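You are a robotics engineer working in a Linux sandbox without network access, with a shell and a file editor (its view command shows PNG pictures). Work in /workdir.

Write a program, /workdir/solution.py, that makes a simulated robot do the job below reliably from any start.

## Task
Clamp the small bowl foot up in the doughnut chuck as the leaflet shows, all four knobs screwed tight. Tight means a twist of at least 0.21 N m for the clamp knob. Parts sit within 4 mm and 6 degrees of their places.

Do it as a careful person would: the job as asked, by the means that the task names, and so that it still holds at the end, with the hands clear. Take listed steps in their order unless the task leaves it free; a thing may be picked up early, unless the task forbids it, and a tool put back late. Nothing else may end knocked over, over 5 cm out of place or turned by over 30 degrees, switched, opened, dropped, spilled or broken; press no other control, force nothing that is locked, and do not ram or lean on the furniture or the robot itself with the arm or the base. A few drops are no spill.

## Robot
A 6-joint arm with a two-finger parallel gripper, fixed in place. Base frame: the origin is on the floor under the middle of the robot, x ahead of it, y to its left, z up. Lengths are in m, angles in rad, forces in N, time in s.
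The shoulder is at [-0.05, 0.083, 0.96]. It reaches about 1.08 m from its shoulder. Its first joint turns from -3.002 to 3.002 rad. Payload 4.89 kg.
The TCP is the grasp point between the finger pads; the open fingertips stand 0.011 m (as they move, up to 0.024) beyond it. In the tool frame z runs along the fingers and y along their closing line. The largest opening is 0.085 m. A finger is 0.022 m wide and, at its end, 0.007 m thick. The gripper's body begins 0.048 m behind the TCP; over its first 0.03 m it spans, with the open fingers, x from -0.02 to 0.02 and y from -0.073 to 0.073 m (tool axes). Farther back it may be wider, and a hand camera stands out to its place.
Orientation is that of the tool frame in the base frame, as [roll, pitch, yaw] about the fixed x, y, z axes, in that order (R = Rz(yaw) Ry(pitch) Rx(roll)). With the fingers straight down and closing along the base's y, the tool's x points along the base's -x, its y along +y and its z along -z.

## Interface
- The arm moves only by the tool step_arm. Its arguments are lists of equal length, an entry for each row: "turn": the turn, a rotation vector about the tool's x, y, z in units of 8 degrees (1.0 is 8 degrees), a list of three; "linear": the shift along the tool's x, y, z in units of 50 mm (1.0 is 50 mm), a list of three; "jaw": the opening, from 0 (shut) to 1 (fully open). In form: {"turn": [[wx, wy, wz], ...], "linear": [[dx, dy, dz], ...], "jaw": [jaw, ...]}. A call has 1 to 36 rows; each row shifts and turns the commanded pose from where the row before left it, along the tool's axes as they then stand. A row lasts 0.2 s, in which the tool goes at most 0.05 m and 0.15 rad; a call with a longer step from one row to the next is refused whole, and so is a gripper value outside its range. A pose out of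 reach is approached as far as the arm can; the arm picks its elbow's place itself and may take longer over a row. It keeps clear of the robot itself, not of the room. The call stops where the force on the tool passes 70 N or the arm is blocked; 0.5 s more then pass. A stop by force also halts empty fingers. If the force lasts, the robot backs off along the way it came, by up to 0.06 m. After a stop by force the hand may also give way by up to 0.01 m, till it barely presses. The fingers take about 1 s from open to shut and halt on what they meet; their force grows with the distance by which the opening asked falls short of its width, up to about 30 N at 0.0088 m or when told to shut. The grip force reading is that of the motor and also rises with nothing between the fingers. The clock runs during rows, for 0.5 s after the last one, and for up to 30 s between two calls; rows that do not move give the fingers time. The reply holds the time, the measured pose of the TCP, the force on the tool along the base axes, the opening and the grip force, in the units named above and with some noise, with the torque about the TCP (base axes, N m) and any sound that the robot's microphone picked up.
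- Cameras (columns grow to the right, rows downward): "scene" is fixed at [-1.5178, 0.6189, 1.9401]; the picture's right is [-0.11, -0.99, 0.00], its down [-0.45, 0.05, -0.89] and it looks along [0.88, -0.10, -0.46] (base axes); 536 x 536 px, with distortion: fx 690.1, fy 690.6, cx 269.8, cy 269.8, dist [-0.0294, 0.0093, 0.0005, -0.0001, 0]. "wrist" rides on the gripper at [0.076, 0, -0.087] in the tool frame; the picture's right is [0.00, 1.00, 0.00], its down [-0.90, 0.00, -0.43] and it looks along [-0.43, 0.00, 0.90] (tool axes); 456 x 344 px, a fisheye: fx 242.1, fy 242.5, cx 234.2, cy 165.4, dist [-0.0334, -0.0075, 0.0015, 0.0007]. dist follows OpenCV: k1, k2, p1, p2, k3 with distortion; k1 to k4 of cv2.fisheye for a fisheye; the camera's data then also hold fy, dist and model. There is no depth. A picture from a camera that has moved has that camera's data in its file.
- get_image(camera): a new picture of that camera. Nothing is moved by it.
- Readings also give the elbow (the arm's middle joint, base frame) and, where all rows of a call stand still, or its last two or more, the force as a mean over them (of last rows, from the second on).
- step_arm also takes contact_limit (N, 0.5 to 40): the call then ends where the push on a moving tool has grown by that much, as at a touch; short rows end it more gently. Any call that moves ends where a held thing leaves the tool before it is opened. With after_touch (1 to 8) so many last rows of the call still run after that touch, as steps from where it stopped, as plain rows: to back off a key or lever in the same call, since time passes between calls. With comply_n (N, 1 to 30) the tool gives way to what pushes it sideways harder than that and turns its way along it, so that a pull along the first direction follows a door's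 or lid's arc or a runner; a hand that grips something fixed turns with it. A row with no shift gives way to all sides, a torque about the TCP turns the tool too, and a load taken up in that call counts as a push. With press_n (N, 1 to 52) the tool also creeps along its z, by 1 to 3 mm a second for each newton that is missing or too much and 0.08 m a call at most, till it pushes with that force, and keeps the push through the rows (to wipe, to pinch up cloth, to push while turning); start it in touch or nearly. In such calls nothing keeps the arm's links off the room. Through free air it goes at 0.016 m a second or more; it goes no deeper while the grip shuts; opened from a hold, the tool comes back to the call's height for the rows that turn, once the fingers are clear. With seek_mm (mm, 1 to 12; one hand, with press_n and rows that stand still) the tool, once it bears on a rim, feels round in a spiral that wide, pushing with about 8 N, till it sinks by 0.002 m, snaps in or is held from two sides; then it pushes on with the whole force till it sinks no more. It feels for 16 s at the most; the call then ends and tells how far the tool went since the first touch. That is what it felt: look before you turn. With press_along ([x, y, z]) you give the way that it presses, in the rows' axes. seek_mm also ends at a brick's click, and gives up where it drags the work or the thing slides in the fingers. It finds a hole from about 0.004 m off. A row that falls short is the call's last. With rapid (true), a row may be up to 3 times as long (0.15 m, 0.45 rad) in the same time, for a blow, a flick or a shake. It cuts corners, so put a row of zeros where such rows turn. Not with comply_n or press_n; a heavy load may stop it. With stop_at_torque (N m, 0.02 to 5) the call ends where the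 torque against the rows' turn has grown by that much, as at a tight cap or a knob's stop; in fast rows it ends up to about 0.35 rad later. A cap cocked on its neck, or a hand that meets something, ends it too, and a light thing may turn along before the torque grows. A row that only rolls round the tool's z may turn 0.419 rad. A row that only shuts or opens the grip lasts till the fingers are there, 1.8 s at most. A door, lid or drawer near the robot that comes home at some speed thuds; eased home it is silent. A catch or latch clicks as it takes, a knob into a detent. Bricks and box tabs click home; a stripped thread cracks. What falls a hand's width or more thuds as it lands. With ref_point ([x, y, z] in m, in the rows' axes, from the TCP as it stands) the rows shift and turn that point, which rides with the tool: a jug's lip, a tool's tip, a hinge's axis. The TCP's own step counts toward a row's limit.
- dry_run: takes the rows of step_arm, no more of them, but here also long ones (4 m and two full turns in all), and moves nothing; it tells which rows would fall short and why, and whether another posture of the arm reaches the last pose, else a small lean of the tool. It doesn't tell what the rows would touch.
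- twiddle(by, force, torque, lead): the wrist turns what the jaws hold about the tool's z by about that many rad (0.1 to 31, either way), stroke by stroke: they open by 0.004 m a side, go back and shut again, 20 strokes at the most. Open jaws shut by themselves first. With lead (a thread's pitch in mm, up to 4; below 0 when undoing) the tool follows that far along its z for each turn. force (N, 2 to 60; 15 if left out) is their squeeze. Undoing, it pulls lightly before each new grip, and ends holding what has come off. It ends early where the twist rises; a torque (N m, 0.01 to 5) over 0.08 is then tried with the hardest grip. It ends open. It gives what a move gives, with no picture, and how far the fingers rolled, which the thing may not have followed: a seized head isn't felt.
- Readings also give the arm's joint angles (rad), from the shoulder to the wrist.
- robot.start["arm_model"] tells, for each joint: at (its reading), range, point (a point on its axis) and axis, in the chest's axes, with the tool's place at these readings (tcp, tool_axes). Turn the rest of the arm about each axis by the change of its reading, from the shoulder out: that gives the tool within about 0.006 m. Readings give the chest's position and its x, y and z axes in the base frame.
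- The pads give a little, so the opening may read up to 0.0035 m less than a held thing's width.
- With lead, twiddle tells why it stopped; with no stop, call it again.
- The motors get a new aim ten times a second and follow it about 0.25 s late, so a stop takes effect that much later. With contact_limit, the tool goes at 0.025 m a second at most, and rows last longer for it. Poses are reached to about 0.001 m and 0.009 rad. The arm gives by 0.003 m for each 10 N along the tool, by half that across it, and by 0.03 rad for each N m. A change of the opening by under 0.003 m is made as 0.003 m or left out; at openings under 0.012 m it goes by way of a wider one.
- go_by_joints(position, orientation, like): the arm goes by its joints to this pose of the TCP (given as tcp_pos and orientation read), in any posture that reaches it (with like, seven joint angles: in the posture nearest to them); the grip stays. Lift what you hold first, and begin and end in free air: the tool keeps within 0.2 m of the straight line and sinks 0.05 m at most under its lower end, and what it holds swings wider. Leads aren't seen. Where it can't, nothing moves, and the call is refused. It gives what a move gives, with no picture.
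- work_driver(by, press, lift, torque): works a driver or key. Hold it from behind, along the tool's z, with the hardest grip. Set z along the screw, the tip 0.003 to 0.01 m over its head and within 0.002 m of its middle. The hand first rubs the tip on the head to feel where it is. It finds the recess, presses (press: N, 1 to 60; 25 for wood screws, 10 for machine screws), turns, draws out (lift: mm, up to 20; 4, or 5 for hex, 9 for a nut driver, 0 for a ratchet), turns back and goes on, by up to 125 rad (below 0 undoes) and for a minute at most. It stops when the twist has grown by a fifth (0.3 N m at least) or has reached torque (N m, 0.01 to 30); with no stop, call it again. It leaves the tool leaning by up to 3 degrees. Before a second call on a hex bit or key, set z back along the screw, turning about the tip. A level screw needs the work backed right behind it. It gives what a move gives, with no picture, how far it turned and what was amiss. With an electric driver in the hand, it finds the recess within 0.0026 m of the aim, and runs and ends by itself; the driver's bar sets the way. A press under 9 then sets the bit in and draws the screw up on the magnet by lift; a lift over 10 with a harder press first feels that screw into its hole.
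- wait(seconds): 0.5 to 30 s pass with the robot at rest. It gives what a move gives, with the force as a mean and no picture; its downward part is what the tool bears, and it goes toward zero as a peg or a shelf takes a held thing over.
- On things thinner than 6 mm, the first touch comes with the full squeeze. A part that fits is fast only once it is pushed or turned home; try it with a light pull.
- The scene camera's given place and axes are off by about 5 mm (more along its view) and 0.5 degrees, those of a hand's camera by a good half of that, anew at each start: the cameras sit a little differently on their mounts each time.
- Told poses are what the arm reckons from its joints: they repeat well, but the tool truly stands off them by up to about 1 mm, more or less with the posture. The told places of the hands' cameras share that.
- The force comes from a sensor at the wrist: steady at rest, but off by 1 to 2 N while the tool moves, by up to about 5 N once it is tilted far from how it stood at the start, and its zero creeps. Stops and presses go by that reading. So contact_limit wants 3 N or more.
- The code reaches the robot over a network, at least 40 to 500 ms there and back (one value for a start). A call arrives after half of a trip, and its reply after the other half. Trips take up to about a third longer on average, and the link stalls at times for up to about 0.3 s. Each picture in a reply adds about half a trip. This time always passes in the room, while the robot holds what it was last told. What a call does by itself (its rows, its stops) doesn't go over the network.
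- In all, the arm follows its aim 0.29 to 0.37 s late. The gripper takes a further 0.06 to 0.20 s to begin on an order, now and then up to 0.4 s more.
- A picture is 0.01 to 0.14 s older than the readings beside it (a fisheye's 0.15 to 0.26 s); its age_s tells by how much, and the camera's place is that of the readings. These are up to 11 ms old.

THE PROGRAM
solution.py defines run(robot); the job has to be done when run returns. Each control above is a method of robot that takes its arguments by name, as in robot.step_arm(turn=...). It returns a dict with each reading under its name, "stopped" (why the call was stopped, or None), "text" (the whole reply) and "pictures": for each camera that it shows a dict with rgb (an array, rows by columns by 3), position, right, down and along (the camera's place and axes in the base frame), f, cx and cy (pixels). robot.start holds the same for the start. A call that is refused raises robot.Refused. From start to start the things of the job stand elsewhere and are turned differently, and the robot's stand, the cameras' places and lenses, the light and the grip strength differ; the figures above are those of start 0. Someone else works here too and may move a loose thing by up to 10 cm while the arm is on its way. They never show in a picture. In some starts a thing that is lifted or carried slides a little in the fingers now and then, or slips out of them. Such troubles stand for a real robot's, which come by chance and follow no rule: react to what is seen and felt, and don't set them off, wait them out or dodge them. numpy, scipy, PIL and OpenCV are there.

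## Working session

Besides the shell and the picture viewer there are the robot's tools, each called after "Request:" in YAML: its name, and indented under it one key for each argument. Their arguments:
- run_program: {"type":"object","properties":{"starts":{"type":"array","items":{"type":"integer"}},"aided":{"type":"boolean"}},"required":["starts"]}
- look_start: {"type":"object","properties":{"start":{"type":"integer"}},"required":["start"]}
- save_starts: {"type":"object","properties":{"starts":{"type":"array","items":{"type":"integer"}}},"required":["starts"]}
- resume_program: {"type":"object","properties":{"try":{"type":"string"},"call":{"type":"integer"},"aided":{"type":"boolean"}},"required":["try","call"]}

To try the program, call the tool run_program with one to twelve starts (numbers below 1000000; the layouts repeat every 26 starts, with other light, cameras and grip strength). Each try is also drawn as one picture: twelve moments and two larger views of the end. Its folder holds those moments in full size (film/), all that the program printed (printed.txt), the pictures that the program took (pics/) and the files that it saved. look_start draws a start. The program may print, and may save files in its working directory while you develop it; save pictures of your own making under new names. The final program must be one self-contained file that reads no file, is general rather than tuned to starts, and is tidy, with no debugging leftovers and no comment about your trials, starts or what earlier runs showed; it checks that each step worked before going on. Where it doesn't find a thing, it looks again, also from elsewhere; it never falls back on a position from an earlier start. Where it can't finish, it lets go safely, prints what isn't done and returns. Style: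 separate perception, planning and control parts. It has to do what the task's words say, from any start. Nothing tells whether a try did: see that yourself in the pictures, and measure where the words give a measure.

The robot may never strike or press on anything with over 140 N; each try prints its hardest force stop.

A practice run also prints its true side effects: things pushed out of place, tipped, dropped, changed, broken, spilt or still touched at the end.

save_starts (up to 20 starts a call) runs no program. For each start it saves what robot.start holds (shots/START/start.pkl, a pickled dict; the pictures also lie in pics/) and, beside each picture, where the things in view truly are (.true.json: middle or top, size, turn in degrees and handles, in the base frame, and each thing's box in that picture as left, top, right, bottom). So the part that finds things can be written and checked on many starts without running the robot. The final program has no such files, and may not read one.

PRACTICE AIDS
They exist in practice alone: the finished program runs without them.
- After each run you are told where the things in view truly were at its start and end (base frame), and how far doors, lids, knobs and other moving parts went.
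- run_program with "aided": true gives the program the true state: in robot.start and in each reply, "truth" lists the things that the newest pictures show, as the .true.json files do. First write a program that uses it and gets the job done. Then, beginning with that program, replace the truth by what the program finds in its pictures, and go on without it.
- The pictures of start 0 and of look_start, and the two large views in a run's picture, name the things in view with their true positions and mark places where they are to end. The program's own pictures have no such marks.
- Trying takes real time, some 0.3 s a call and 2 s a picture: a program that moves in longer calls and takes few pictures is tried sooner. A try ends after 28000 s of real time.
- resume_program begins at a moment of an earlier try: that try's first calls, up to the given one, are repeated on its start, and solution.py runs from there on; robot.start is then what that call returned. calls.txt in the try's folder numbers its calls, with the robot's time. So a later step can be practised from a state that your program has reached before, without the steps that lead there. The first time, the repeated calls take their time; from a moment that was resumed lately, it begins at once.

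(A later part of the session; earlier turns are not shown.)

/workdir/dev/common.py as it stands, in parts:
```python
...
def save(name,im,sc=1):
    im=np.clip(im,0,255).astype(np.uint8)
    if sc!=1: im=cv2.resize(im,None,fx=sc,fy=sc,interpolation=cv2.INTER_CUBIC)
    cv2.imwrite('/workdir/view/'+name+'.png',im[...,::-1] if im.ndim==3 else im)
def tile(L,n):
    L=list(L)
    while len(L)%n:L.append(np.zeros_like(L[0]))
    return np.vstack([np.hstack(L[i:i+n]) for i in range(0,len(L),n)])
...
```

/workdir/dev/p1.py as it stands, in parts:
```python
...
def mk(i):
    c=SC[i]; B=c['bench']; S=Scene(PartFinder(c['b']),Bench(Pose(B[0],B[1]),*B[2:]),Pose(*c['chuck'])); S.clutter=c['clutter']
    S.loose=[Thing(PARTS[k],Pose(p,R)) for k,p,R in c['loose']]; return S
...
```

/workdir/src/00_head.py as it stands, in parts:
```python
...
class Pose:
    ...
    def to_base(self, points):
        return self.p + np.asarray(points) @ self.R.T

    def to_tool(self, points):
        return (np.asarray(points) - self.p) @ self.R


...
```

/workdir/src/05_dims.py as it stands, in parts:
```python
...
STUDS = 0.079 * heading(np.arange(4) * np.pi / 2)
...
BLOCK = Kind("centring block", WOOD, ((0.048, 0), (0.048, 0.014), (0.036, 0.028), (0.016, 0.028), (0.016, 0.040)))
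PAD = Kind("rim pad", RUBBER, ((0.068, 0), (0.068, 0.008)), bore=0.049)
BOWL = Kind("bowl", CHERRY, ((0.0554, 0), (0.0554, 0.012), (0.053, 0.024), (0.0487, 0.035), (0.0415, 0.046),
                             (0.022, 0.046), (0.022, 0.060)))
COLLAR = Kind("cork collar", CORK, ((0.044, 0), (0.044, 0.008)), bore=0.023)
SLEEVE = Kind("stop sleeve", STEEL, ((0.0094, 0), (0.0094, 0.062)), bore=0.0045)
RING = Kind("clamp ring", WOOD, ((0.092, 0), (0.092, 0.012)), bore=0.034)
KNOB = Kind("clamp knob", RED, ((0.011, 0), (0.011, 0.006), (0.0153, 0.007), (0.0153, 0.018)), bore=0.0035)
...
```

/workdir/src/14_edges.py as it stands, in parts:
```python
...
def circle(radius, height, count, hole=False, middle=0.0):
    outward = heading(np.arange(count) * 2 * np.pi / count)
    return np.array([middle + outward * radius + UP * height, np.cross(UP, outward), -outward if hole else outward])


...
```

```bash
cd /workdir; cat src/32_space.py src/34_plan.py src/40_arm.py
```

```text
@lru_cache
def hand_points(gap):
    """Points on the hand in the tool frame, the margin to keep round each, and which lie behind the pads."""
    points = []
    for low, high in [*hand_boxes(gap), np.array([(-0.039, -0.043, -0.15), (0.039, 0.043, -0.082)])]:
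        spacing = 0.008 if high[2] > -0.01 else 0.016
        marks = [np.linspace(a, b, int(np.ceil((b - a) / spacing - 0.01)) + 1) for a, b in zip(low, high)]
        box = np.array(list(product(*marks)))
        points.append(box[np.any((box == low) | (box == high), axis=1)])
    points = np.concatenate(points)
    behind = points[:, 2] < finger_reach(gap) - 0.037
    camera = np.array([[0.079, 0, -0.098], [0.055, 0, -0.125]])
    return np.concatenate([points, camera]), np.r_[behind * 0.003, 0.03, 0.026], np.r_[behind, True, True]


def cylinders_of(thing, margin):
    """Rows of (middle, axis, radius, half height, bore) that cover a part."""
    rows, kind = [], thing.kind
    for (below, low), (above, high) in zip(kind.profile, kind.profile[1:]):
        cuts = np.linspace(0, 1, int(abs(above - below) / 0.005) + 2) if high > low else []
        for first, last in zip(cuts, cuts[1:]):
            radius = max(below + first * (above - below), below + last * (above - below))
            middle = thing.frame.to_base(UP * (low + (first + last) / 2 * (high - low)))
            bore = kind.bore - margin if kind.bore > 0.01 else -1.0
            rows.append([*middle, *thing.frame.R[:, 2], radius + margin, (last - first) * (high - low) / 2 + margin, bore])
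    return rows


def post(foot, radius, height):
    return [*(foot + UP * height / 2), *UP, radius, height / 2, -1.0]


def cylinder_distance(points, cylinders):
    middles, axes, (radius, half, bore) = cylinders[:, :3], cylinders[:, 3:6], cylinders[:, 6:].T
    along = points @ axes.T - np.sum(middles * axes, 1)
    square = np.sum(points ** 2, 1)[:, None] - 2 * points @ middles.T + np.sum(middles ** 2, 1)
    out = np.sqrt(np.maximum(square - along ** 2, 0))
    out, along = np.maximum(out - radius, bore - out), np.abs(along) - half
    return np.min(np.hypot(np.maximum(out, 0), np.maximum(along, 0)) + np.minimum(np.maximum(out, along), 0), axis=1)


class Space:
    """What the arm has to keep clear of."""

    CARD_HEIGHT, CARD_LEAN = 0.31, np.radians(22)

    def __init__(self, kinematics, bench, chuck, seated=(), loose=(), clutter=()):
        self.kinematics, self.bench = kinematics, bench
        rows = [post(chuck.p - UP * (CHUCK_THICKNESS + 0.001), CHUCK_RADIUS + 0.001, CHUCK_THICKNESS + 0.001),
                post(at_height(chuck.p, BENCH_Z), 0.045, CHUCK_Z - BENCH_Z), post(chuck.p, 0.005, PIN_HEIGHT)]
        rows += [post(foot, STUD_RADIUS + 0.001, STUD_HEIGHT) for foot in chuck.to_base(STUDS)]
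        rows += [row for thing in seated for row in cylinders_of(thing, 0.0005)]
        rows += [row for thing in loose for row in cylinders_of(thing, 0.002)]
        self.cylinders = np.array(rows + [post(*piece) for piece in clutter])

    def distance(self, points):
        """From each point to the nearest obstacle, the bench top aside."""
        x, y, z = self.bench.frame.to_tool(points).T
        (_, right), (back, left) = self.bench.low, self.bench.high
        distances = [cylinder_distance(points, self.cylinders), back - x, y - right, left + 0.1 - y]
        for foot, right, left in self.bench.cards:
            face = (foot - x) * np.cos(self.CARD_LEAN) + z * np.sin(self.CARD_LEAN)
            beyond = np.stack([face, np.maximum(right - y, y - left), z - self.CARD_HEIGHT])
            distances.append(np.linalg.norm(np.maximum(beyond, 0), axis=0) + np.minimum(beyond.max(0), 0) - 0.003)
        return np.min(distances, 0)

    def room(self, pose, gap, load=None, target=None):
        """Least clearance of arm, hand and load (points in the tool frame); -1 where the pose is out of reach.

        `target` (cylinders) is a part that only the finger pads may come near.
        """
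        balls = self.kinematics.balls(pose)
        if balls is None:
            return -1.0
        points, margins, behind = hand_points(round(gap, 3))
        points = pose.to_base(points)
        room = np.inf if target is None else np.min(cylinder_distance(points[behind], target) - margins[behind]) + 0.006
        points, margins = np.concatenate([points, balls[0]]), np.r_[margins, balls[1]]
        above = np.min(points[:, 2] - margins) - BENCH_Z
        if above < 0.001:
            return above - 0.001
        if load is not None:
            room = min(room, self.distance(pose.to_base(load)).min())
        return min(room, np.min(self.distance(points) - margins))

    def least_room(self, poses, gap, enough, **options):
        """Least room over some poses; it stops counting once that is under `enough`."""
        room = np.inf
        for pose in poses:
            room = min(room, self.room(pose, gap, **options))
            if room < enough:
                break
        return room

    def route(self, start, end, gap, load=None):
        """Corners of a clear way from one pose to another, level above the loose parts."""
        if end.near(start, 0.012, 0.1):
            return [start, end]
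        hanging = np.concatenate([hand_points(round(gap, 3))[0], np.zeros((0, 3)) if load is None else load])
        lowest = BENCH_Z + 0.085 - min(np.min(hanging @ pose.R[2]) for pose in (start, end))
        level = max(start.p[2], end.p[2], lowest)
        home = self.bench.frame.to_base([-0.08, 0.05, 0])
        ends = [(pose, self.room(pose, gap, load)) for pose in (start, end)]

        def corners(rise, first, last, steep):
            def over(pose, part):
                return Pose(at_height(pose.p + part * (home - pose.p), level + rise), pose.R)
            return [start] + [over(start, 0)] * steep + [over(start, first), over(end, last)] + [over(end, 0)] * steep + [end]

        def clear(pose, margin):
            needed = min([margin] + [room - 0.002 + 0.08 * np.linalg.norm(pose.p - near.p) for near, room in ends])
            return self.room(pose, gap, load) > needed

        ways = [corners(*choice) for choice in product((0, 0.04, 0.09, 0.16), (0, 0.3, 0.6, 1), (0, 0.3, 0.6, 1), (1, 0))]
        ways.sort(key=lambda way: np.linalg.norm(np.diff([pose.p for pose in way], axis=0), axis=1).sum() - 0.2 * len(way))
        for margin, way in product((0.02, 0.006), ways):
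            if all(clear(pose, margin) for pose in self.kinematics.through(way, 0.02)):
                return way
        raise Trouble("no clear way for the arm")


@dataclass(frozen=True)
class Hold:
    """How a part is held and seated; heights are measured from its underside."""
    width: float        # gap between the fingers on it
    tips: float         # height that the fingertips go down to
    offset: float = 0.0     # from its axis to the middle of the wall that is gripped
    lean: float = 0.0       # most that the hand may lean while seating it
    drop: float = 0.0       # left for it to fall, where the inner finger meets the part below
    spare: float = 0.012    # by which the fingers open to let go
    along: float = 0.0      # where the fingertips go on its axis when it lies on its side


HOLDS = {BLOCK: Hold(0.032, 0.030, lean=0.45),
         PAD: Hold(0.019, 0.003, offset=0.0575, drop=0.019, spare=0.007),
         BOWL: Hold(0.044, 0.048, lean=0.45),
         COLLAR: Hold(0.023, 0.003, offset=0.0325, drop=0.011, spare=0.007),
         SLEEVE: Hold(0.019, 0.040, lean=1.0, along=0.036),
         RING: Hold(0.060, 0.003, offset=0.0625, spare=0.0045),
         KNOB: Hold(0.0315, 0.004, along=0.0105)}
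SPINS = np.arange(24) * np.pi / 12
LEANS = np.radians([0, 12, 24, 35, 45, 54])
TIGHT, ROOMY = 0.0015, 0.010


def flipped(thing):
    """The frame of the same body, seen as standing on its other end."""
    return thing.frame @ Pose(UP * thing.kind.height, np.diag([1.0, -1.0, -1.0]))


def grips(thing, lean):
    """Tool poses that close on a part, leaning by so much; each with the frame that the part is then held by."""
    kind, hold = thing.kind, HOLDS[thing.kind]
    reach, sink = finger_reach(hold.width), 0.011 * np.sin(lean)

    def tips_at(point, yaw, swing, aside=0.0):
        hand = Pose.hand(point, yaw, swing)
        return hand.shifted(-hand.R @ [aside, 0, reach])

    if abs(np.cos(thing.tilt)) < 0.7:
        for frame in [thing.frame, flipped(thing)] if kind is SLEEVE else [thing.frame] * (kind is KNOB):
            point = frame.to_base(UP * hold.along) + UP * max(-0.003, 0.002 + sink - kind.radius)
            for way in (1, -1):
                yield tips_at(point, bearing(-way * frame.R[:, 2]), way * lean), frame
        return
    upright = thing.tilt < np.pi / 2
    base = thing.frame if upright else flipped(thing)
    tips = hold.tips if upright or kind is not KNOB else 0.002
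    for yaw, way, side in product(SPINS, (1, -1) if lean else (1,), (1, -1) if hold.offset else (0,)):
        aside = way * 0.006 * min(lean / 0.6, 1)
        point = side * hold.offset * heading(yaw + np.pi / 2) + UP * (tips + sink - abs(aside) * np.sin(lean))
        yield base @ tips_at(point, yaw, way * lean, aside), thing.frame if kind in (BLOCK, BOWL, KNOB) else base


@dataclass
class Pick:
    """A way to take a part: from `hover` to `grip`, then through the `exits`; `goals` are frames it may go to."""
    thing: Thing
    frame: Pose
    hover: Pose
    grip: Pose
    exits: list
    goals: list
    seats_it: bool
    cost: float

    @property
    def gap(self):
        return HOLDS[self.thing.kind].width + 0.016


class Planner:
    """Chooses grips, places to put things, and places to look from."""

    def __init__(self, kinematics, scene):
        self.kinematics, self.scene = kinematics, scene
        self.failed = []

    def space(self, without=None):
        scene = self.scene
        return Space(self.kinematics, scene.bench, scene.chuck, scene.seated,
                     [thing for thing in scene.loose if thing is not without], scene.clutter)

    def space_at_step(self, kind, without):
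        """The space as it will be when the parts before this kind are seated."""
        scene, earlier = self.scene, PARTS[:PARTS.index(kind)]
        seated = [Thing(other, standing(seat)) for other in earlier for seat in scene.free_seats(other)]
        loose = [thing for thing in scene.loose if thing.kind not in earlier and thing is not without]
        return Space(self.kinematics, scene.bench, scene.chuck, scene.seated + seated, loose, scene.clutter)

    def seat_frames(self, kind):
        seats, yaw = self.scene.free_seats(kind), bearing(self.scene.chuck.R[:, 0])
        return [standing(seat, yaw + spin) for seat in seats for spin in (SPINS[::6] if kind is RING else SPINS)]

    @staticmethod
    def entry(kind, goal):
        """How far above a goal a part is brought before it is lowered by feel."""
        on_chuck = goal.p[2] > CHUCK_Z - 0.005
        return CHUCK_Z + STUD_HEIGHT + 0.008 - goal.p[2] if on_chuck else 0.03

    def best_goal(self, space, kind, held, goals, first_will_do=False):
        """Of the frames that a held part may go to, the one with room and with the hand least turned."""
        hold, in_hand = HOLDS[kind], held.inverse()
        awkwardness = [0.002 * abs(wrap((goal @ in_hand).yaw - self.scene.bench.yaw)) for goal in goals]
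        best, best_score = None, -np.inf
        for index in np.argsort(awkwardness):
            if ROOMY - awkwardness[index] <= best_score:
                break
            goal, tool = goals[index], goals[index] @ in_hand
            if tool.R[2, 2] > -0.5:
                continue
            low = hold.drop + 0.005 if hold.offset and goal.p[2] > CHUCK_Z - 0.005 else 0.0
            poses = [tool.shifted(UP * rise) for rise in np.linspace(low, self.entry(kind, goal), 5)]
            room = space.least_room(poses, hold.width + hold.spare, TIGHT)
            if room >= TIGHT and min(room, ROOMY) - awkwardness[index] > best_score:
                best, best_score = goal, min(room, ROOMY) - awkwardness[index]
                if first_will_do:
                    break
        return best

    def ways_out(self, space, thing):
        """Shifts (a little up, aside) after which a part can be lifted freely, the shortest first."""
        points, away = thing.surface(), bearing(thing.middle - self.scene.chuck.p)
        needed = min(space.distance(points).min() - 0.001, 0.004)
        ways = []
        for slide, swerve, lift in product((0, 0.02, 0.04, 0.07), (0, 0.7, -0.7), (0.02, 0.012, 0.005)):
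            if len(ways) == 3 or not slide and (swerve or lift < 0.02):
                continue
            corners = np.cumsum([0 * UP, lift * UP, slide * heading(away + swerve), (0.07 - lift) * UP], axis=0)
            shifts = [start + part * (end - start) for start, end in zip(corners, corners[1:])
                      for part in np.linspace(0, 1, 7)[1:]]
            if all(space.distance(points + shift).min() > needed for shift in shifts):
                ways.append(corners[1:])
        return ways

    def pick_with(self, space, thing, grip, frame, ways):
        """The pick that uses this grip, without goals as yet; None where the hand has no room."""
        width, target = HOLDS[thing.kind].width, np.array(cylinders_of(thing, 0.0))
        backing = [grip.shifted(-back * grip.R[:, 2]) for back in (0, 0.015, 0.035, 0.07)]
        room = space.least_room(backing, width + 0.016, TIGHT, target=target)
        for way in ways if room >= TIGHT else ():
            exits = [grip.shifted(shift) for shift in way]
            if space.least_room([grip] + exits, width, TIGHT) >= TIGHT:
                eye = backing[-1].to_base([0.076, 0, -0.087])
                hidden = 1 - np.mean(in_sight(thing.surface(), eye, self.scene.screens()))
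                cost = (0.002 * abs(wrap(grip.yaw - self.scene.bench.yaw)) - min(room, ROOMY) + 0.01 * hidden
                        + 0.02 * angle_between(grip.R[:, 2], -UP) ** 2
                        + 0.008 * sum(grip.near(failed, 0.03, 0.4) for failed in self.failed))
                return Pick(thing, frame, backing[-1], grip, exits, [], False, cost)
        return None

    def plan(self, space, thing, leans, goals, seats_it):
        """The best pick of a part after which it can be put at one of the goals."""
        ways, best = self.ways_out(space, thing), None
        for lean in leans if ways else ():
            picks = [self.pick_with(space, thing, grip, frame, ways) for grip, frame in grips(thing, lean)]
            for pick in sorted(filter(None, picks), key=lambda pick: pick.cost)[:6]:
                if best and pick.cost >= best.cost:
                    break
                if self.best_goal(space, thing.kind, pick.grip.inverse() @ pick.frame, goals, first_will_do=True):
                    best, pick.goals, pick.seats_it = pick, goals, seats_it
            if best and best.cost < 0.02 * (lean + 0.2) ** 2 - 0.6 * ROOMY:
                break
        return best

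    def plan_seating(self, thing, space=None):
        """A pick after which the part can go straight onto the chuck."""
        kind = thing.kind
        if thing.tilt > np.pi / 4 and kind in (BLOCK, BOWL, KNOB):
            return None
        leans = LEANS[3:] if abs(np.cos(thing.tilt)) < 0.7 else LEANS[LEANS <= HOLDS[kind].lean]
        return self.plan(space or self.space(thing), thing, leans, self.seat_frames(kind), True)

    def plan_shift(self, thing):
        """A pick that brings a part to a free spot, upright or at least a quarter turn nearer to that."""
        kind, space = thing.kind, self.space(thing)
        tipped = thing.tilt > np.pi / 4 and (kind is KNOB or abs(np.cos(thing.tilt)) < 0.7)
        for spot in self.free_spots(space, kind, thing.middle, thing):
            frame = standing(spot)
            if tipped and thing.tilt > 0.75 * np.pi:
                frame = Pose(spot + UP * (kind.radius - 0.001), turn([0, np.pi / 2, 0]))
            goals = [Pose(frame.p, turn(UP * spin) @ frame.R) for spin in SPINS]
            pick = self.plan(space, thing, LEANS[3:] if tipped else LEANS, goals, False)
            if pick:
                return pick
        return None

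    def free_spots(self, space, kind, near, without=None, count=3):
        """A few places on the bench where a part stands free and can be taken for seating."""
        grid = Grid(self.scene.chuck.p, 0.3, 0.7, 0.015, self.scene.bench.yaw)
        points = grid.points(BENCH_Z).reshape(-1, 3)
        later = self.space_at_step(kind, without)
        around = np.min([where.distance(points + UP * z) for where in (space, later) for z in (0.005, 0.045)], 0)
        around, edge = around - kind.radius, self.scene.bench.room_at(points) - kind.radius
        score = (np.minimum(around, 0.05) + 0.5 * np.minimum(edge, 0.08) - 0.08 * np.linalg.norm(points - near, axis=1)
                 - np.maximum(np.linalg.norm(points - self.kinematics.shoulder, axis=1) - 0.85, 0))
        score[(around < 0.008) | (edge < 0.015)] = -np.inf
        for _ in range(15):
            spot = points[score.argmax()]
            if score.max() == -np.inf or count == 0:
                return
            score[np.linalg.norm(points - spot, axis=1) < 0.05] = -np.inf
            if self.plan(later, Thing(kind, standing(spot)), LEANS[:1], self.seat_frames(kind), True):
                count -= 1
                yield spot

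    def within_reach(self, space, pose, gap):
        """The pose, drawn toward the bench's front and the chuck till the arm has room there."""
        pull = at_height(self.scene.bench.frame.to_base([-0.2, 0, 0]), pose.p[2]) - pose.p
        for part in np.linspace(0, 1, 21):
            if space.room(pose.shifted(part * pull), gap) > 0.015:
                return pose.shifted(part * pull)
        raise Trouble("no room for the arm to look from")

    def viewpoint(self, camera, points, weights, height=1.0):
        """The free pose from which a camera like this view's shows most of these points."""
        space, bench = self.space(), self.scene.bench
        focus = points[weights.argmax()]
        places = Grid(focus, 0.16, 0.24, 0.08, bench.yaw).points(height).reshape(-1, 3)
        places = places[bench.frame.to_tool(places)[:, 0] < 0.13]
        choices = product(places, (0, 0.8, -0.8, 1.6, -1.6), (0, 0.3))
        poses = [Pose.hand(place, bench.yaw + yaw, lean) for place, yaw, lean in choices]
        gains = np.array([weights @ camera.shows_well(points, pose) * (1 - 0.04 * abs(wrap(pose.yaw - bench.yaw)))
                          for pose in poses])
        for index in np.argsort(-gains):
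            if gains[index] > 0 and space.room(poses[index], camera.gap) > 0.02:
                return poses[index]
        return None


# --------------------------------------------------------------------- control

class Arm:
    """Moves the tool through poses and keeps track of the pose last commanded."""

    OPEN = 0.085
    ROWS = 36

    def __init__(self, robot, kinematics):
        self.robot, self.kinematics = robot, kinematics
        self.mount = np.zeros(6)
        self._read(robot.start)
        self.aim, self.jaw = self.pose, min(self.gap / self.OPEN, 1.0)

    def _read(self, reply):
        self.pose = Pose(np.array(reply["tcp_pos"]), Rotation.from_euler("xyz", reply["orientation"]).as_matrix())
        self.force, self.moment = np.array(reply["ft_force"]), np.array(reply["moment"])
        self.gap, self.stopped, self.text = reply["finger_gap"], reply["stopped"], reply["text"]

    def _rows(self, poses, **options):
        turns, shifts, last = [], [], self.aim
        for pose in poses:
            turns.append((turn_vector(last.R.T @ pose.R) / np.radians(8)).tolist())
            shifts.append((last.to_tool(pose.p) / 0.05).tolist())
            last = pose
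        self._read(self.robot.step_arm(turn=turns, linear=shifts, jaw=[self.jaw] * len(poses), **options))
        self.aim = last

    def _mend_aim(self):
        """In free air the tool stands within one motor step of what was commanded."""
        shift, twist = self.pose.p - self.aim.p, turn_vector(self.pose.R @ self.aim.R.T)
        self.aim = Pose(self.pose.p - np.clip(shift, -0.0007, 0.0007),
                        turn(twist - np.clip(twist, -0.006, 0.006)) @ self.aim.R)

    def follow(self, poses):
        """Through these poses in free air, and at rest in the last."""
        poses = list(poses) + [poses[-1]] * 2
        for first in range(0, len(poses), self.ROWS):
            self._rows(poses[first:first + self.ROWS])
            if self.stopped:
                self.aim = self.pose
                raise Trouble(f"the arm was stopped: {self.stopped}")
        self._mend_aim()

    def move(self, pose, step=0.04):
        self.follow(self.kinematics.between(self.aim, pose, step))

    def look(self):
        picture = self.robot.get_image(camera="wrist")["pictures"]["wrist"]
        return View(picture, self.mount, self.pose, self.gap)

    def set_gap(self, gap):
        self.jaw = min(max(gap, 0.0) / self.OPEN, 1.0)
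        self._rows([self.aim] * 3)

    def feel(self, shift, limit=4.0, **options):
        """Straight along `shift` till the tool touches something; True if it did."""
        start, count = self.aim, int(np.ceil(np.linalg.norm(shift) / 0.004))
        self._rows([start.shifted(shift * (row + 1) / count) for row in range(count)], contact_limit=limit, **options)
        if self.stopped:
            way = unit(shift)
            self.aim = start.shifted(way * (way @ (self.pose.p - start.p)))
        return bool(self.stopped)
```

```bash
cd /workdir; cat dev/common.py dev/p1.py dev/x1.py dev/build.py; ls dev runs
```

```text
import sys,glob,pickle,json,time
sys.path.insert(0,'/workdir/dev')
import build
exec(compile(build.source(),'src','exec'),globals())
np.set_printoptions(precision=4,suppress=True,linewidth=200)
RUNS=sorted(glob.glob('/workdir/runs/00[89]_*')+glob.glob('/workdir/runs/010_*'),key=lambda r:int(r.split('start')[-1])%26)
def load(r):
    d=pickle.load(open(r+'/shots.pkl','rb')); m=np.zeros(6)
    d['views']=[View(s['pic'],m,Pose(s['p'],s['R']),s['gap']) for s in d['shots']]; d['mount']=m
    d['V']={}
    for s,v in zip(d['shots'],d['views']): d['V'].setdefault(s['tag'],v); v.tag=s['tag']
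    d['start']=int(r.split('start')[-1]); return d
def save(name,im,sc=1):
    im=np.clip(im,0,255).astype(np.uint8)
    if sc!=1: im=cv2.resize(im,None,fx=sc,fy=sc,interpolation=cv2.INTER_CUBIC)
    cv2.imwrite('/workdir/view/'+name+'.png',im[...,::-1] if im.ndim==3 else im)
def tile(L,n):
    L=list(L)
    while len(L)%n:L.append(np.zeros_like(L[0]))
    return np.vstack([np.hstack(L[i:i+n]) for i in range(0,len(L),n)])
def loadc(r):
    d=load(r); c=pickle.load(open('/workdir/dev/calib.pkl','rb'))[r]; d['mount'][:]=c[:6]; d['frame']=standing(c[6:9],c[9]); d['bench']=bench_tint(d['V']['first']); return d
def truth_of(d,n): return [np.array(t['centre']) for t in d['truth'] if n in t['name'].split() and ('stop' in t['name'] or n!='sleeve') and ('clamp' in t['name'] or n not in('knob','ring'))]
def crop(v,P,h=40,sc=5):
    c=v.project(P); M=np.array([[-sc,0,sc*(c[0]+h)],[0,-sc,sc*(c[1]+h)]],float)
    return cv2.warpAffine(v.rgb,M,(int(2*h*sc),int(2*h*sc)),flags=cv2.INTER_CUBIC)
NAMES={BLOCK:'block',PAD:'pad',BOWL:'bowl',COLLAR:'collar',SLEEVE:'sleeve',RING:'ring',KNOB:'knob'}
KIN=Kinematics(pickle.load(open('/workdir/shots/0/start.pkl','rb')))
def scene_of(d,truth=True):
    b=d['bench']; V=[d['V'][k] for k in ('s0','s1','s2','s3','s4')]
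    S=Scene(PartFinder(b),measure_bench(V+[d['V']['first']],b,d['frame'].p,d['yaw']),d['frame'])
    for v in V: v.screens=S.screens()
    S.update(V,S.bench.frame.to_base([.03,.18,0]),(.25,.6))
    for k in PARTS:
        for t in truth_of(d,NAMES[k]):
            if all(apart(t,q.middle)>.01 for q in S.loose_of(k)): S.loose.append(Thing(k,standing(at_height(t,.74))))
    S.note_clutter(V); return S
exec(open('/workdir/dev/common.py').read())
import copy
try: SC=pickle.load(open('/workdir/dev/scenes.pkl','rb'))
except FileNotFoundError:
    SC=[]
    for r in RUNS:
        S=scene_of(loadc(r)); SC.append(dict(b=S.finder.bench,bench=(S.bench.frame.p,S.bench.frame.R,S.bench.low,S.bench.high,S.bench.cards),chuck=(S.chuck.p,S.chuck.R),loose=[(PARTS.index(t.kind),t.frame.p,t.frame.R) for t in S.loose],clutter=S.clutter))
        print(r[-2:],np.round(S.bench.cards,2).tolist(),[(*np.round(S.bench.frame.to_tool(c[0])[:2],2).tolist(),round(c[1],3)) for c in S.clutter if S.bench.frame.to_tool(c[0])[1]<.68])
    pickle.dump(SC,open('/workdir/dev/scenes.pkl','wb'))
def mk(i):
    c=SC[i]; B=c['bench']; S=Scene(PartFinder(c['b']),Bench(Pose(B[0],B[1]),*B[2:]),Pose(*c['chuck'])); S.clutter=c['clutter']
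    S.loose=[Thing(PARTS[k],Pose(p,R)) for k,p,R in c['loose']]; return S
def lean(p): return round(np.degrees(angle_between(p.R[:,2],-UP)))
def simulate(S):
    P=Planner(KIN,S); log=[]; pose=Pose.hand(at_height(S.chuck.p,1.0),S.bench.yaw)
    def do(pk):
        nonlocal pose
        k=pk.thing.kind; P.space().route(pose,pk.hover,pk.gap); S.loose.remove(pk.thing); held=pk.grip.inverse()@pk.frame
        g=P.best_goal(P.space(),k,held,pk.goals); end=(g@held.inverse()).shifted(UP*P.entry(k,g))
        P.space().route(pk.exits[-1],end,HOLDS[k].width,Thing(k,held).surface()); pose=end
        (S.seated if pk.seats_it else S.loose).append(Thing(k,g))
        sl=apart(pk.exits[-1].p,pk.grip.p)
        if lean(pk.grip) or sl>0 or not pk.seats_it: log.append('%s%s%d%s'%(NAMES[k],'' if pk.seats_it else '>',lean(pk.grip),'/s%d'%(sl*1000+.5) if sl>0 else ''))
    for t in list(S.loose):
        if t.kind in(KNOB,SLEEVE) and apart(t.middle,S.chuck.p)<.2 and not P.plan_seating(t,P.space_at_step(t.kind,t)):
            pk=P.plan_shift(t)
            if pk: log.append('early'); do(pk)
            else: log.append('noearly')
    for k in PARTS:
        n=0
        while S.free_seats(k):
            n+=1
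            c=[p for p in (P.plan_seating(t) for t in S.loose_of(k)) if p] or [p for p in (P.plan_shift(t) for t in S.loose_of(k)) if p]
            if not c or n>9: log.append('STUCK %s %s'%(NAMES[k],[np.round(S.bench.frame.to_tool(t.middle)[:2],3).tolist() for t in S.loose_of(k)])); break
            do(min(c,key=lambda p:p.cost))
    return log
if __name__=='__main__':
  for i in [int(a) for a in sys.argv[1:]] or range(26):
    t0=time.time()
    try: log=simulate(mk(i))
    except Trouble as e: log=['TROUBLE',str(e)]
    print(i,'%.0fs'%(time.time()-t0),' '.join(log),flush=True)
import pickle
np.set_printoptions(precision=4,suppress=True,linewidth=200)
class X:
    def __init__(s,robot):
        s.robot=robot; s.K=Kinematics(START if 'START' in globals() else robot.start); s.a=Arm(robot,s.K); s.shots=[]; s.truth={}
    def look(s,tag):
        a=s.a; d=s.robot.get_image(camera='wrist'); p=d['pictures']['wrist']
        s.shots.append(dict(tag=tag,pic=p,p=a.pose.p,R=a.pose.R,gap=a.gap,truth=d.get('truth'))); s.last=d.get('truth')
        s.dump()
        return View(p,a.mount,a.pose,a.gap)
    def dump(s): pickle.dump(dict(shots=s.shots,mount=s.a.mount,chuck=getattr(s,'chuck',None) and (s.chuck.p,s.chuck.R),bench=getattr(s,'b',None)),open('shots.pkl','wb'))
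    def calib(s):
        a=s.a; robot=s.robot; c=[]
        for v in (View(robot.start['pictures']['scene']),View(robot.start['pictures']['wrist'],a.mount,a.pose,a.gap)):
            b=bench_tint(v)
            if b is not None: c.append(spot_chuck(v,b))
        p,sc=max(c,key=lambda x:x[1]); yaw=bearing(p)
        a.move(Pose.hand(at_height(p-0.12*heading(yaw),1.1),yaw)); v=s.look('first'); s.b=b=bench_tint(v); p,sc=spot_chuck(v,b); s.yaw=yaw=bench_facing(v,b,p)
        D,L=heading(yaw),heading(yaw+np.pi/2); V=[]
        for P,dy,z in ((p-.2*L,0,1.0),(p+.02*heading(yaw-1.2),-1.2,.96),(p+.03*D,0,.94),(p+.02*heading(yaw+1.2),1.2,.96),(p+.2*L,0,1.0)):
            a.move(Pose.hand(at_height(P,z),yaw+dy)); V.append(s.look('cal'))
        s.chuck=measure_chuck(V,p,b); print('chuck',s.chuck.p,bearing(s.chuck.R[:,0]),a.mount,yaw,b)
    def say(s,t): print(t,s.a.pose.p,'gap %.4f'%s.a.gap,'F',s.a.force,'M',s.a.moment,s.a.stopped)
    def tru(s,n):
        for t in s.last or []:
            if n in t['name']: print('   truth',t['name'],t['centre'],'tilt',t['tilt'],'yaw',t['yaw'],t['foot_top_z'])
    def goto(s,p,yaw,z=0.96):
        a=s.a
        if a.aim.p[2]<z: a.move(Pose(at_height(a.aim.p,z),a.aim.R))
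        a.move(Pose.hand(at_height(p,max(z,p[2])),yaw)); a.move(Pose.hand(p,yaw))
    def locate(s,kind,p,yaw):
        s.a.set_gap(.085); s.goto(at_height(p,.92),yaw); v=s.look('loc '+kind.name)
        f,m=fit_part([v],kind,standing(at_height(p,BENCH_Z)),s.b,LEVEL); print(kind.name,'at',f.p,'told',p,len(m),'%.2f'%np.median(abs(m))); return f
    def take(s,kind,f,off,yaw,width,tipz,extra=.014):
        a=s.a; a.set_gap(width+extra)
        p=at_height(f.p+off,f.p[2]+tipz+finger_reach(width))
        s.goto(p+UP*.03,yaw,.92); a.move(Pose.hand(p,yaw),.01); a.set_gap(0); s.say('grip'); s.look('grip '+kind.name)
        held=a.pose.inverse()@f
        a.move(a.aim.shifted(UP*.03),.01); a.move(Pose(at_height(a.aim.p,.96),a.aim.R)); s.say('lifted'); v=s.look('held '+kind.name); s.tru(kind.name)
        R=a.pose.R; tw=np.array([np.r_[R[:,0]*.002,0,0,0],np.r_[R[:,1]*.002,0,0,0],np.r_[R[:,2]*.001,0,0,0]])
        g,m=fit_part([v],kind,a.pose@held,s.b,tw); h2=a.pose.inverse()@g
        print('   in hand',held.p,h2.p,len(m),'%.2f'%np.median(abs(m)),g.p)
        return h2
    def over(s,held,p,yaw):
        q=Pose.hand(np.zeros(3),yaw); s.goto(p-q.R@held.p,yaw,.98)
def run(robot):
    x=X(robot); x.calib(); a=x.a; C=x.chuck.p
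    T=lambda n:[np.array(t['centre']) for t in robot.start['truth'] if t['name'].endswith(n)]
    syaw=bearing(x.chuck.R[:,0])+np.pi/4; syaw=x.yaw+wrap(syaw-x.yaw,np.pi/2)
    f=x.locate(BLOCK,T('block')[0],x.yaw); h=x.take(BLOCK,f,0,x.yaw,.032,.030)
    x.over(h,C+UP*.022,syaw); x.look('over'); x.tru('block'); print(a.feel(-UP*.028)); x.say('down'); a.set_gap(.05); a.move(a.aim.shifted(UP*.1)); x.look('after'); x.tru('block')
    f=x.locate(PAD,T('pad')[0],x.yaw); L=heading(x.yaw+np.pi/2); h=x.take(PAD,f,-L*.058,x.yaw,.020,.003)
    x.over(h,C+UP*.03,syaw); x.look('over'); x.tru('pad'); print(a.feel(-UP*.03)); x.say('down'); a.move(a.aim.shifted(UP*.004)); a.set_gap(.026); a.move(a.aim.shifted(UP*.1)); x.look('after'); x.tru('pad'); x.tru('block')
    f=x.locate(BOWL,T('bowl')[0],x.yaw); h=x.take(BOWL,f,0,x.yaw,.043,.048)
    x.over(h,C+UP*.045,syaw); x.look('over'); x.tru('bowl'); print(a.feel(-UP*.042)); x.say('down'); a.set_gap(.06); a.move(a.aim.shifted(UP*.08)); x.look('after'); x.tru('bowl')
    f=x.locate(COLLAR,T('collar')[0],x.yaw); h=x.take(COLLAR,f,-L*.032,x.yaw,.023,.003)
    x.over(h,C+UP*.075,syaw); x.look('over'); x.tru('collar'); print(a.feel(-UP*.02)); x.say('down'); a.move(a.aim.shifted(UP*.001)); a.set_gap(.03); a.move(a.aim.shifted(UP*.08)); x.look('after'); x.tru('collar')
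import glob,sys
def source(extra=()):
    return ''.join(open(f).read() for f in sorted(glob.glob('/workdir/src/*.py'))+list(extra))
if __name__=='__main__':
    open('/workdir/solution.py','w').write(source(sys.argv[1:]))
dev:
build.py
calib.pkl
collect.py
common.py
geom.py
lib0.py
m2.py
mont.py
p1.py
scenes.pkl
t1.py
t10.py
t11.py
t2.py
t3.py
t4.py
t5.py
t6.py
t7.py
t8.py
t9.py
x0.py
x1.py
x2.py

runs:
002_start1
004_start7
005_start7
006_start7
007_start7
008_start16
008_start9
009_start26
009_start27
009_start28
009_start29
009_start30
009_start31
009_start32
009_start33
009_start34
009_start36
009_start37
009_start38
010_start39
010_start40
010_start41
010_start43
010_start44
010_start45
010_start46
010_start47
010_start48
010_start49
010_start50
010_start51
011_start22
012_start22
013_start22
014_start22
015_start22
016_start22
017_start22
```

View /workdir/start0/pics/000_scene.png

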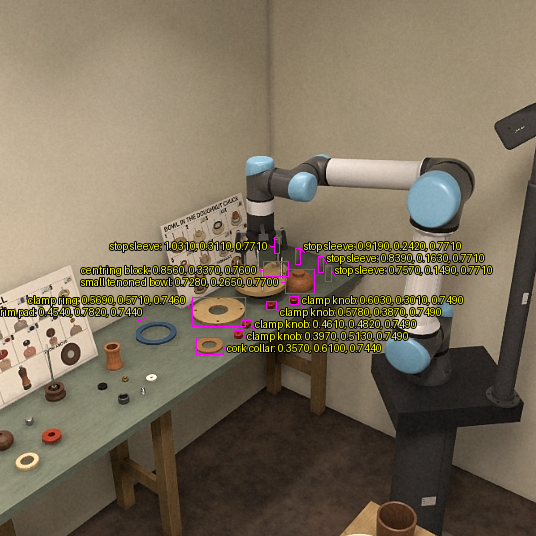

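```bash
cd /workdir; cat dev/x2.py; cat dev/m2.py; cat dev/t6.py; ls runs/017_start22 runs/013_start22; cat runs/013_start22/printed.txt | tail -40
```

```text
def run(robot):
    x=resume(robot); a=x.a; C=x.chuck.p; syaw=np.pi/4; L=heading(x.yaw+np.pi/2); P=lambda *p:np.array([*p,.74])
    def say(t):
        x.look(t); k=min([q for q in x.last if 'knob' in q['name']],key=lambda q:np.linalg.norm(a.pose.p-q['centre']))
        print(t,a.pose.p,a.force,'%.4f'%a.gap,(a.stopped or '')[10:60],k['centre'],k['tilt'],k['foot_top_z'])
    def pull():
        a.feel(UP*.006,5); say('pull'); return a.stopped
    for p,k,trials in ((P(.353,.473),1,[((-.003,0),0)]),(P(.239,.539),2,[((0,.0015),0)]),(P(.415,.399),3,[((0,0),10),((0,0),6),((0,0),3)])):
        f=x.locate(KNOB,p,x.yaw); h=x.take(KNOB,f,0,x.yaw-.0,.031,.004); h=Pose(np.array([0,0,.0285]),h.R)
        S=x.chuck.to_base(STUDS[k]); yaw=np.pi/4
        x.over(h,S+UP*.09,yaw)
        for off,tilt in trials:
            print('--- off',off,tilt)
            q=Pose.hand(np.zeros(3),yaw,np.radians(tilt)); q.p=S+UP*.09+[*off,0]-q.R@h.p; a.move(q,.01)
            a.feel(-UP*.016); say('down')
            if pull(): break
            a.feel(-UP*.016); say('down')
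            a._rows([a.aim]*2,press_n=8,seek_mm=4); a.aim=Pose(a.pose.p,a.aim.R); say('seek')
            if pull(): break
        r=robot.twiddle(by=6,force=15,torque=.3,lead=1.25); a._read(r); a.aim=a.pose; say('tw')
        a.move(a.aim.shifted(UP*.05))
import pickle,cv2,sys,numpy as np
d=pickle.load(open(sys.argv[1]+'/shots.pkl','rb')); S=d['shots'] if isinstance(d,dict) else d
sel=sys.argv[4:]
L=[]
for i,s in enumerate(S):
    if not sel or s['tag'] in sel or str(i) in sel:
        im=np.ascontiguousarray(s['pic']['rgb'][::-1,::-1,::-1]); sc=float(sys.argv[3])
        im=cv2.resize(im,None,fx=sc,fy=sc,interpolation=cv2.INTER_CUBIC if sc>1 else cv2.INTER_AREA); cv2.putText(im,'%d %s'%(i,s['tag']),(5,15),0,.5,(0,255,255),1); L.append(im)
n=int(sys.argv[2])
while len(L)%n:L.append(np.zeros_like(L[0]))
cv2.imwrite('view/a.png',np.vstack([np.hstack(L[i:i+n]) for i in range(0,len(L),n)]))
exec(open('/workdir/dev/common.py').read())
out={}
for r in RUNS:
    d=load(r); b=bench_tint(d['V']['first']); t=time.time()
    res=[]
    for tags in (['s0','s1','s2','c0','c1','c2','c3','c4','c5','c6'],['s0','s2','c1','c2','c3'],['s0','s2','c2','c4','c5']):
        d['mount'][:]=0
        f=measure_chuck([d['V'][k] for k in tags],d['chuck'],b); res.append(np.r_[d['mount'],f.p,bearing(f.R[:,0])]*1000)
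    out[r]=res[0]/1000
    print(r[-2:],np.round(res[0],1),np.round((res[1]-res[0])[[0,1,2,6,7,9]],1),np.round((res[2]-res[0])[[0,1,2,6,7,9]],1),'%.1fs'%(time.time()-t))
pickle.dump(out,open('/workdir/dev/calib.pkl','wb'))
runs/013_start22:
calls.txt
film
film.png
pics
printed.txt
shots.pkl
solution.py

runs/017_start22:
calls.txt
film
film.png
pics
printed.txt
shots.pkl
solution.py
clamp ring at [0.4513 0.5597 0.74  ] told [0.451 0.56  0.74 ] 201 0.11
0.0
[0.4513 0.5597 0.74  ] 0.038495401933538315 201 0.10853576704466873
grip [0.4073 0.6042 0.7632] gap 0.0596 F [ 0.4 -0.7 -0.5] M [ 0.11 -0.04  0.03] None
lifted [0.4073 0.604  0.9605] gap 0.0596 F [ 0.5 -0.1 -3.3] M [0.07 0.14 0.  ] None
   truth clamp ring [0.451, 0.561, 0.938] tilt 1 yaw -43.0 [0.93, 0.946]
   in hand [ 0.0005 -0.0626  0.0231] [-0.0015 -0.0608  0.028 ] 96 0.67 [0.4513 0.5622 0.9321]
[0.4518 0.5616 0.9325] [1.1147 0.6913 1.9878] 122 0.2821850675169324
   truth clamp ring [0.585, 0.376, 0.894] tilt 0 yaw -45.0 [0.887, 0.901]
True
down [0.5417 0.4215 0.8849] gap 0.0596 F [ 0.2 -0.2 -0.1] M [0.   0.02 0.04] stopped in row 9: the force on the tool changed by as much as was asked; the commanded pose now lies on the row's line, as far along as the tool got
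   truth clamp ring [0.585, 0.376, 0.864] tilt 0 yaw -45.0 [0.857, 0.871]
open [0.5417 0.4215 0.8849] gap 0.0644 F [ 0.1 -0.1 -0.4] M [0.   0.   0.02] None
   truth clamp ring [0.585, 0.376, 0.864] tilt 0 yaw -45.0 [0.858, 0.871]
clamp knob at [0.4556 0.3519 0.74  ] told [0.455 0.352 0.74 ] 66 0.33
grip [0.4576 0.3537 0.7773] gap 0.0320 F [-0.2  2.7 15.9] M [ 0.15 -0.56  0.2 ] None
lifted [0.457  0.3531 0.9597] gap 0.0320 F [ 0.1 -0.3 -1.4] M [0.02 0.   0.01] None
   truth clamp knob [0.454, 0.351, 0.932] tilt 1 yaw 0.0 [0.922, 0.941]
   in hand [0.0035 0.0005 0.0372] [0.0068 0.0002 0.0315] 28 0.60 [0.452  0.3485 0.9282]
   truth clamp knob [0.667, 0.378, 0.889] tilt 2 yaw 0.0 [0.879, 0.899]
True
down [0.6701 0.3805 0.9171] gap 0.0315 F [ 1.  -0.5 -0.6] M [0.04 0.1  0.02] stopped in row 3: the force on the tool changed by as much as was asked; the commanded pose now lies on the row's line, as far along as the tool got
   truth clamp knob [0.664, 0.375, 0.89] tilt 13 yaw -12.0 [0.876, 0.904]
time_s: 457.8 ; tcp_pos: [0.6701, 0.3821, 0.9121] ; orientation: [-3.14, -0.01, -2.182] ; ft_force: [0.3, -0.8, -0.5] ; mean force: [0.27, -0.85, -0.49] ; moment: [0.11, 0.04, 0.04] ; finger_gap: 0.0 ; gripper_force: 18.9 ; joint angles: [0.375, 0.621, 0.0, 1.344, 1.957, 1.58, -0.585] ; elbow: [0.2879, 0.0968, 1.3052] ;  the grip shut on nothing
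clamp knob at [0.4148 0.3998 0.74  ] told [0.415 0.399 0.74 ] 66 0.29
grip [0.4145 0.3993 0.7702] gap 0.0315 F [ 0.7 -0.7 -0.3] M [0.07 0.08 0.02] None
lifted [0.4142 0.3997 0.9601] gap 0.0315 F [ 0.9 -1.2 -1.4] M [ 0.18  0.12 -0.01] None
   truth clamp knob [0.414, 0.4, 0.939] tilt 0 yaw 17.0 [0.93, 0.948]
   in hand [-0.0007  0.0002  0.0302] [ 0.0013 -0.0001  0.0264] 28 0.78 [0.4133 0.3987 0.9337]
   truth clamp knob [0.588, 0.457, 0.891] tilt 0 yaw 15.0 [0.882, 0.9]
True
down [0.5883 0.4562 0.9105] gap 0.0315 F [ 1.2 -0.2  0.6] M [0.05 0.13 0.02] stopped in row 3: the force on the tool changed by as much as was asked; the commanded pose now lies on the row's line, as far along as the tool got
   truth clamp knob [0.588, 0.457, 0.889] tilt 0 yaw 15.0 [0.88, 0.899]
time_s: 524.5 ; tcp_pos: [0.586, 0.455, 0.9184] ; orientation: [3.14, -0.008, -2.187] ; ft_force: [0.2, -0.4, -0.3] ; mean force: [0.4, -0.49, -0.08] ; moment: [0.04, 0.01, 0.02] ; finger_gap: 0.0 ; gripper_force: 18.6 ; joint angles: [0.52, 0.562, 0.0, 1.426, 1.977, 1.574, -0.435] ; elbow: [0.2531, 0.1189, 1.3199] ;  the grip shut on nothing
   truth clamp knob [0.586, 0.455, 0.88] tilt 0 yaw 23.0 [0.87, 0.889]
   truth clamp knob [0.586, 0.455, 0.88] tilt 0 yaw 23.0 [0.87, 0.889]
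```

```bash
cd /workdir; export OMP_NUM_THREADS=1 OPENBLAS_NUM_THREADS=1
sed -i 's/low = hold.drop + 0.005 if/low = hold.drop + 0.012 if/' src/34_plan.py
cat > dev/p2.py <<'EOF'
exec(open('/workdir/dev/p1.py').read().split("if __name__")[0])
def draw(i,S=None,sc=700):
    S=S or mk(i); im=np.full((int(.55*sc),int(1.15*sc),3),255,np.uint8); B=S.bench
    def px(p): q=B.frame.to_tool(p); return (int((.7-q[1])*sc),int((.31-q[0])*sc))
    def pq(x,y): return (int((.7-y)*sc),int((.31-x)*sc))
    cv2.rectangle(im,pq(*B.low),pq(*B.high),(0,150,0),1)
    for f,r,l in B.cards: cv2.line(im,pq(f,r),pq(f,l),(0,0,0),2)
    cv2.circle(im,px(S.chuck.p),int(.096*sc),(200,150,50),2)
    for s in S.chuck.to_base(STUDS): cv2.circle(im,px(s),3,(0,0,0),-1)
    col={BLOCK:(180,160,60),PAD:(0,0,200),BOWL:(150,60,20),COLLAR:(200,120,0),SLEEVE:(90,90,90),RING:(220,190,100),KNOB:(255,0,0)}
    for t in S.loose: cv2.circle(im,px(t.middle),int(t.kind.radius*sc),col[t.kind],-1 if t.kind.bore<.01 else 2)
    for m,r,h in S.clutter: cv2.circle(im,px(m),int(r*sc),(255,0,255),1)
    cv2.putText(im,str(i),(5,20),0,.7,(0,0,0),2); return im
if __name__=='__main__':
    save('a',tile([draw(int(a)) for a in sys.argv[1:]],2))
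EOF
python3 dev/p2.py 2 9 10 16 18 20
```

```text
(no output)
```

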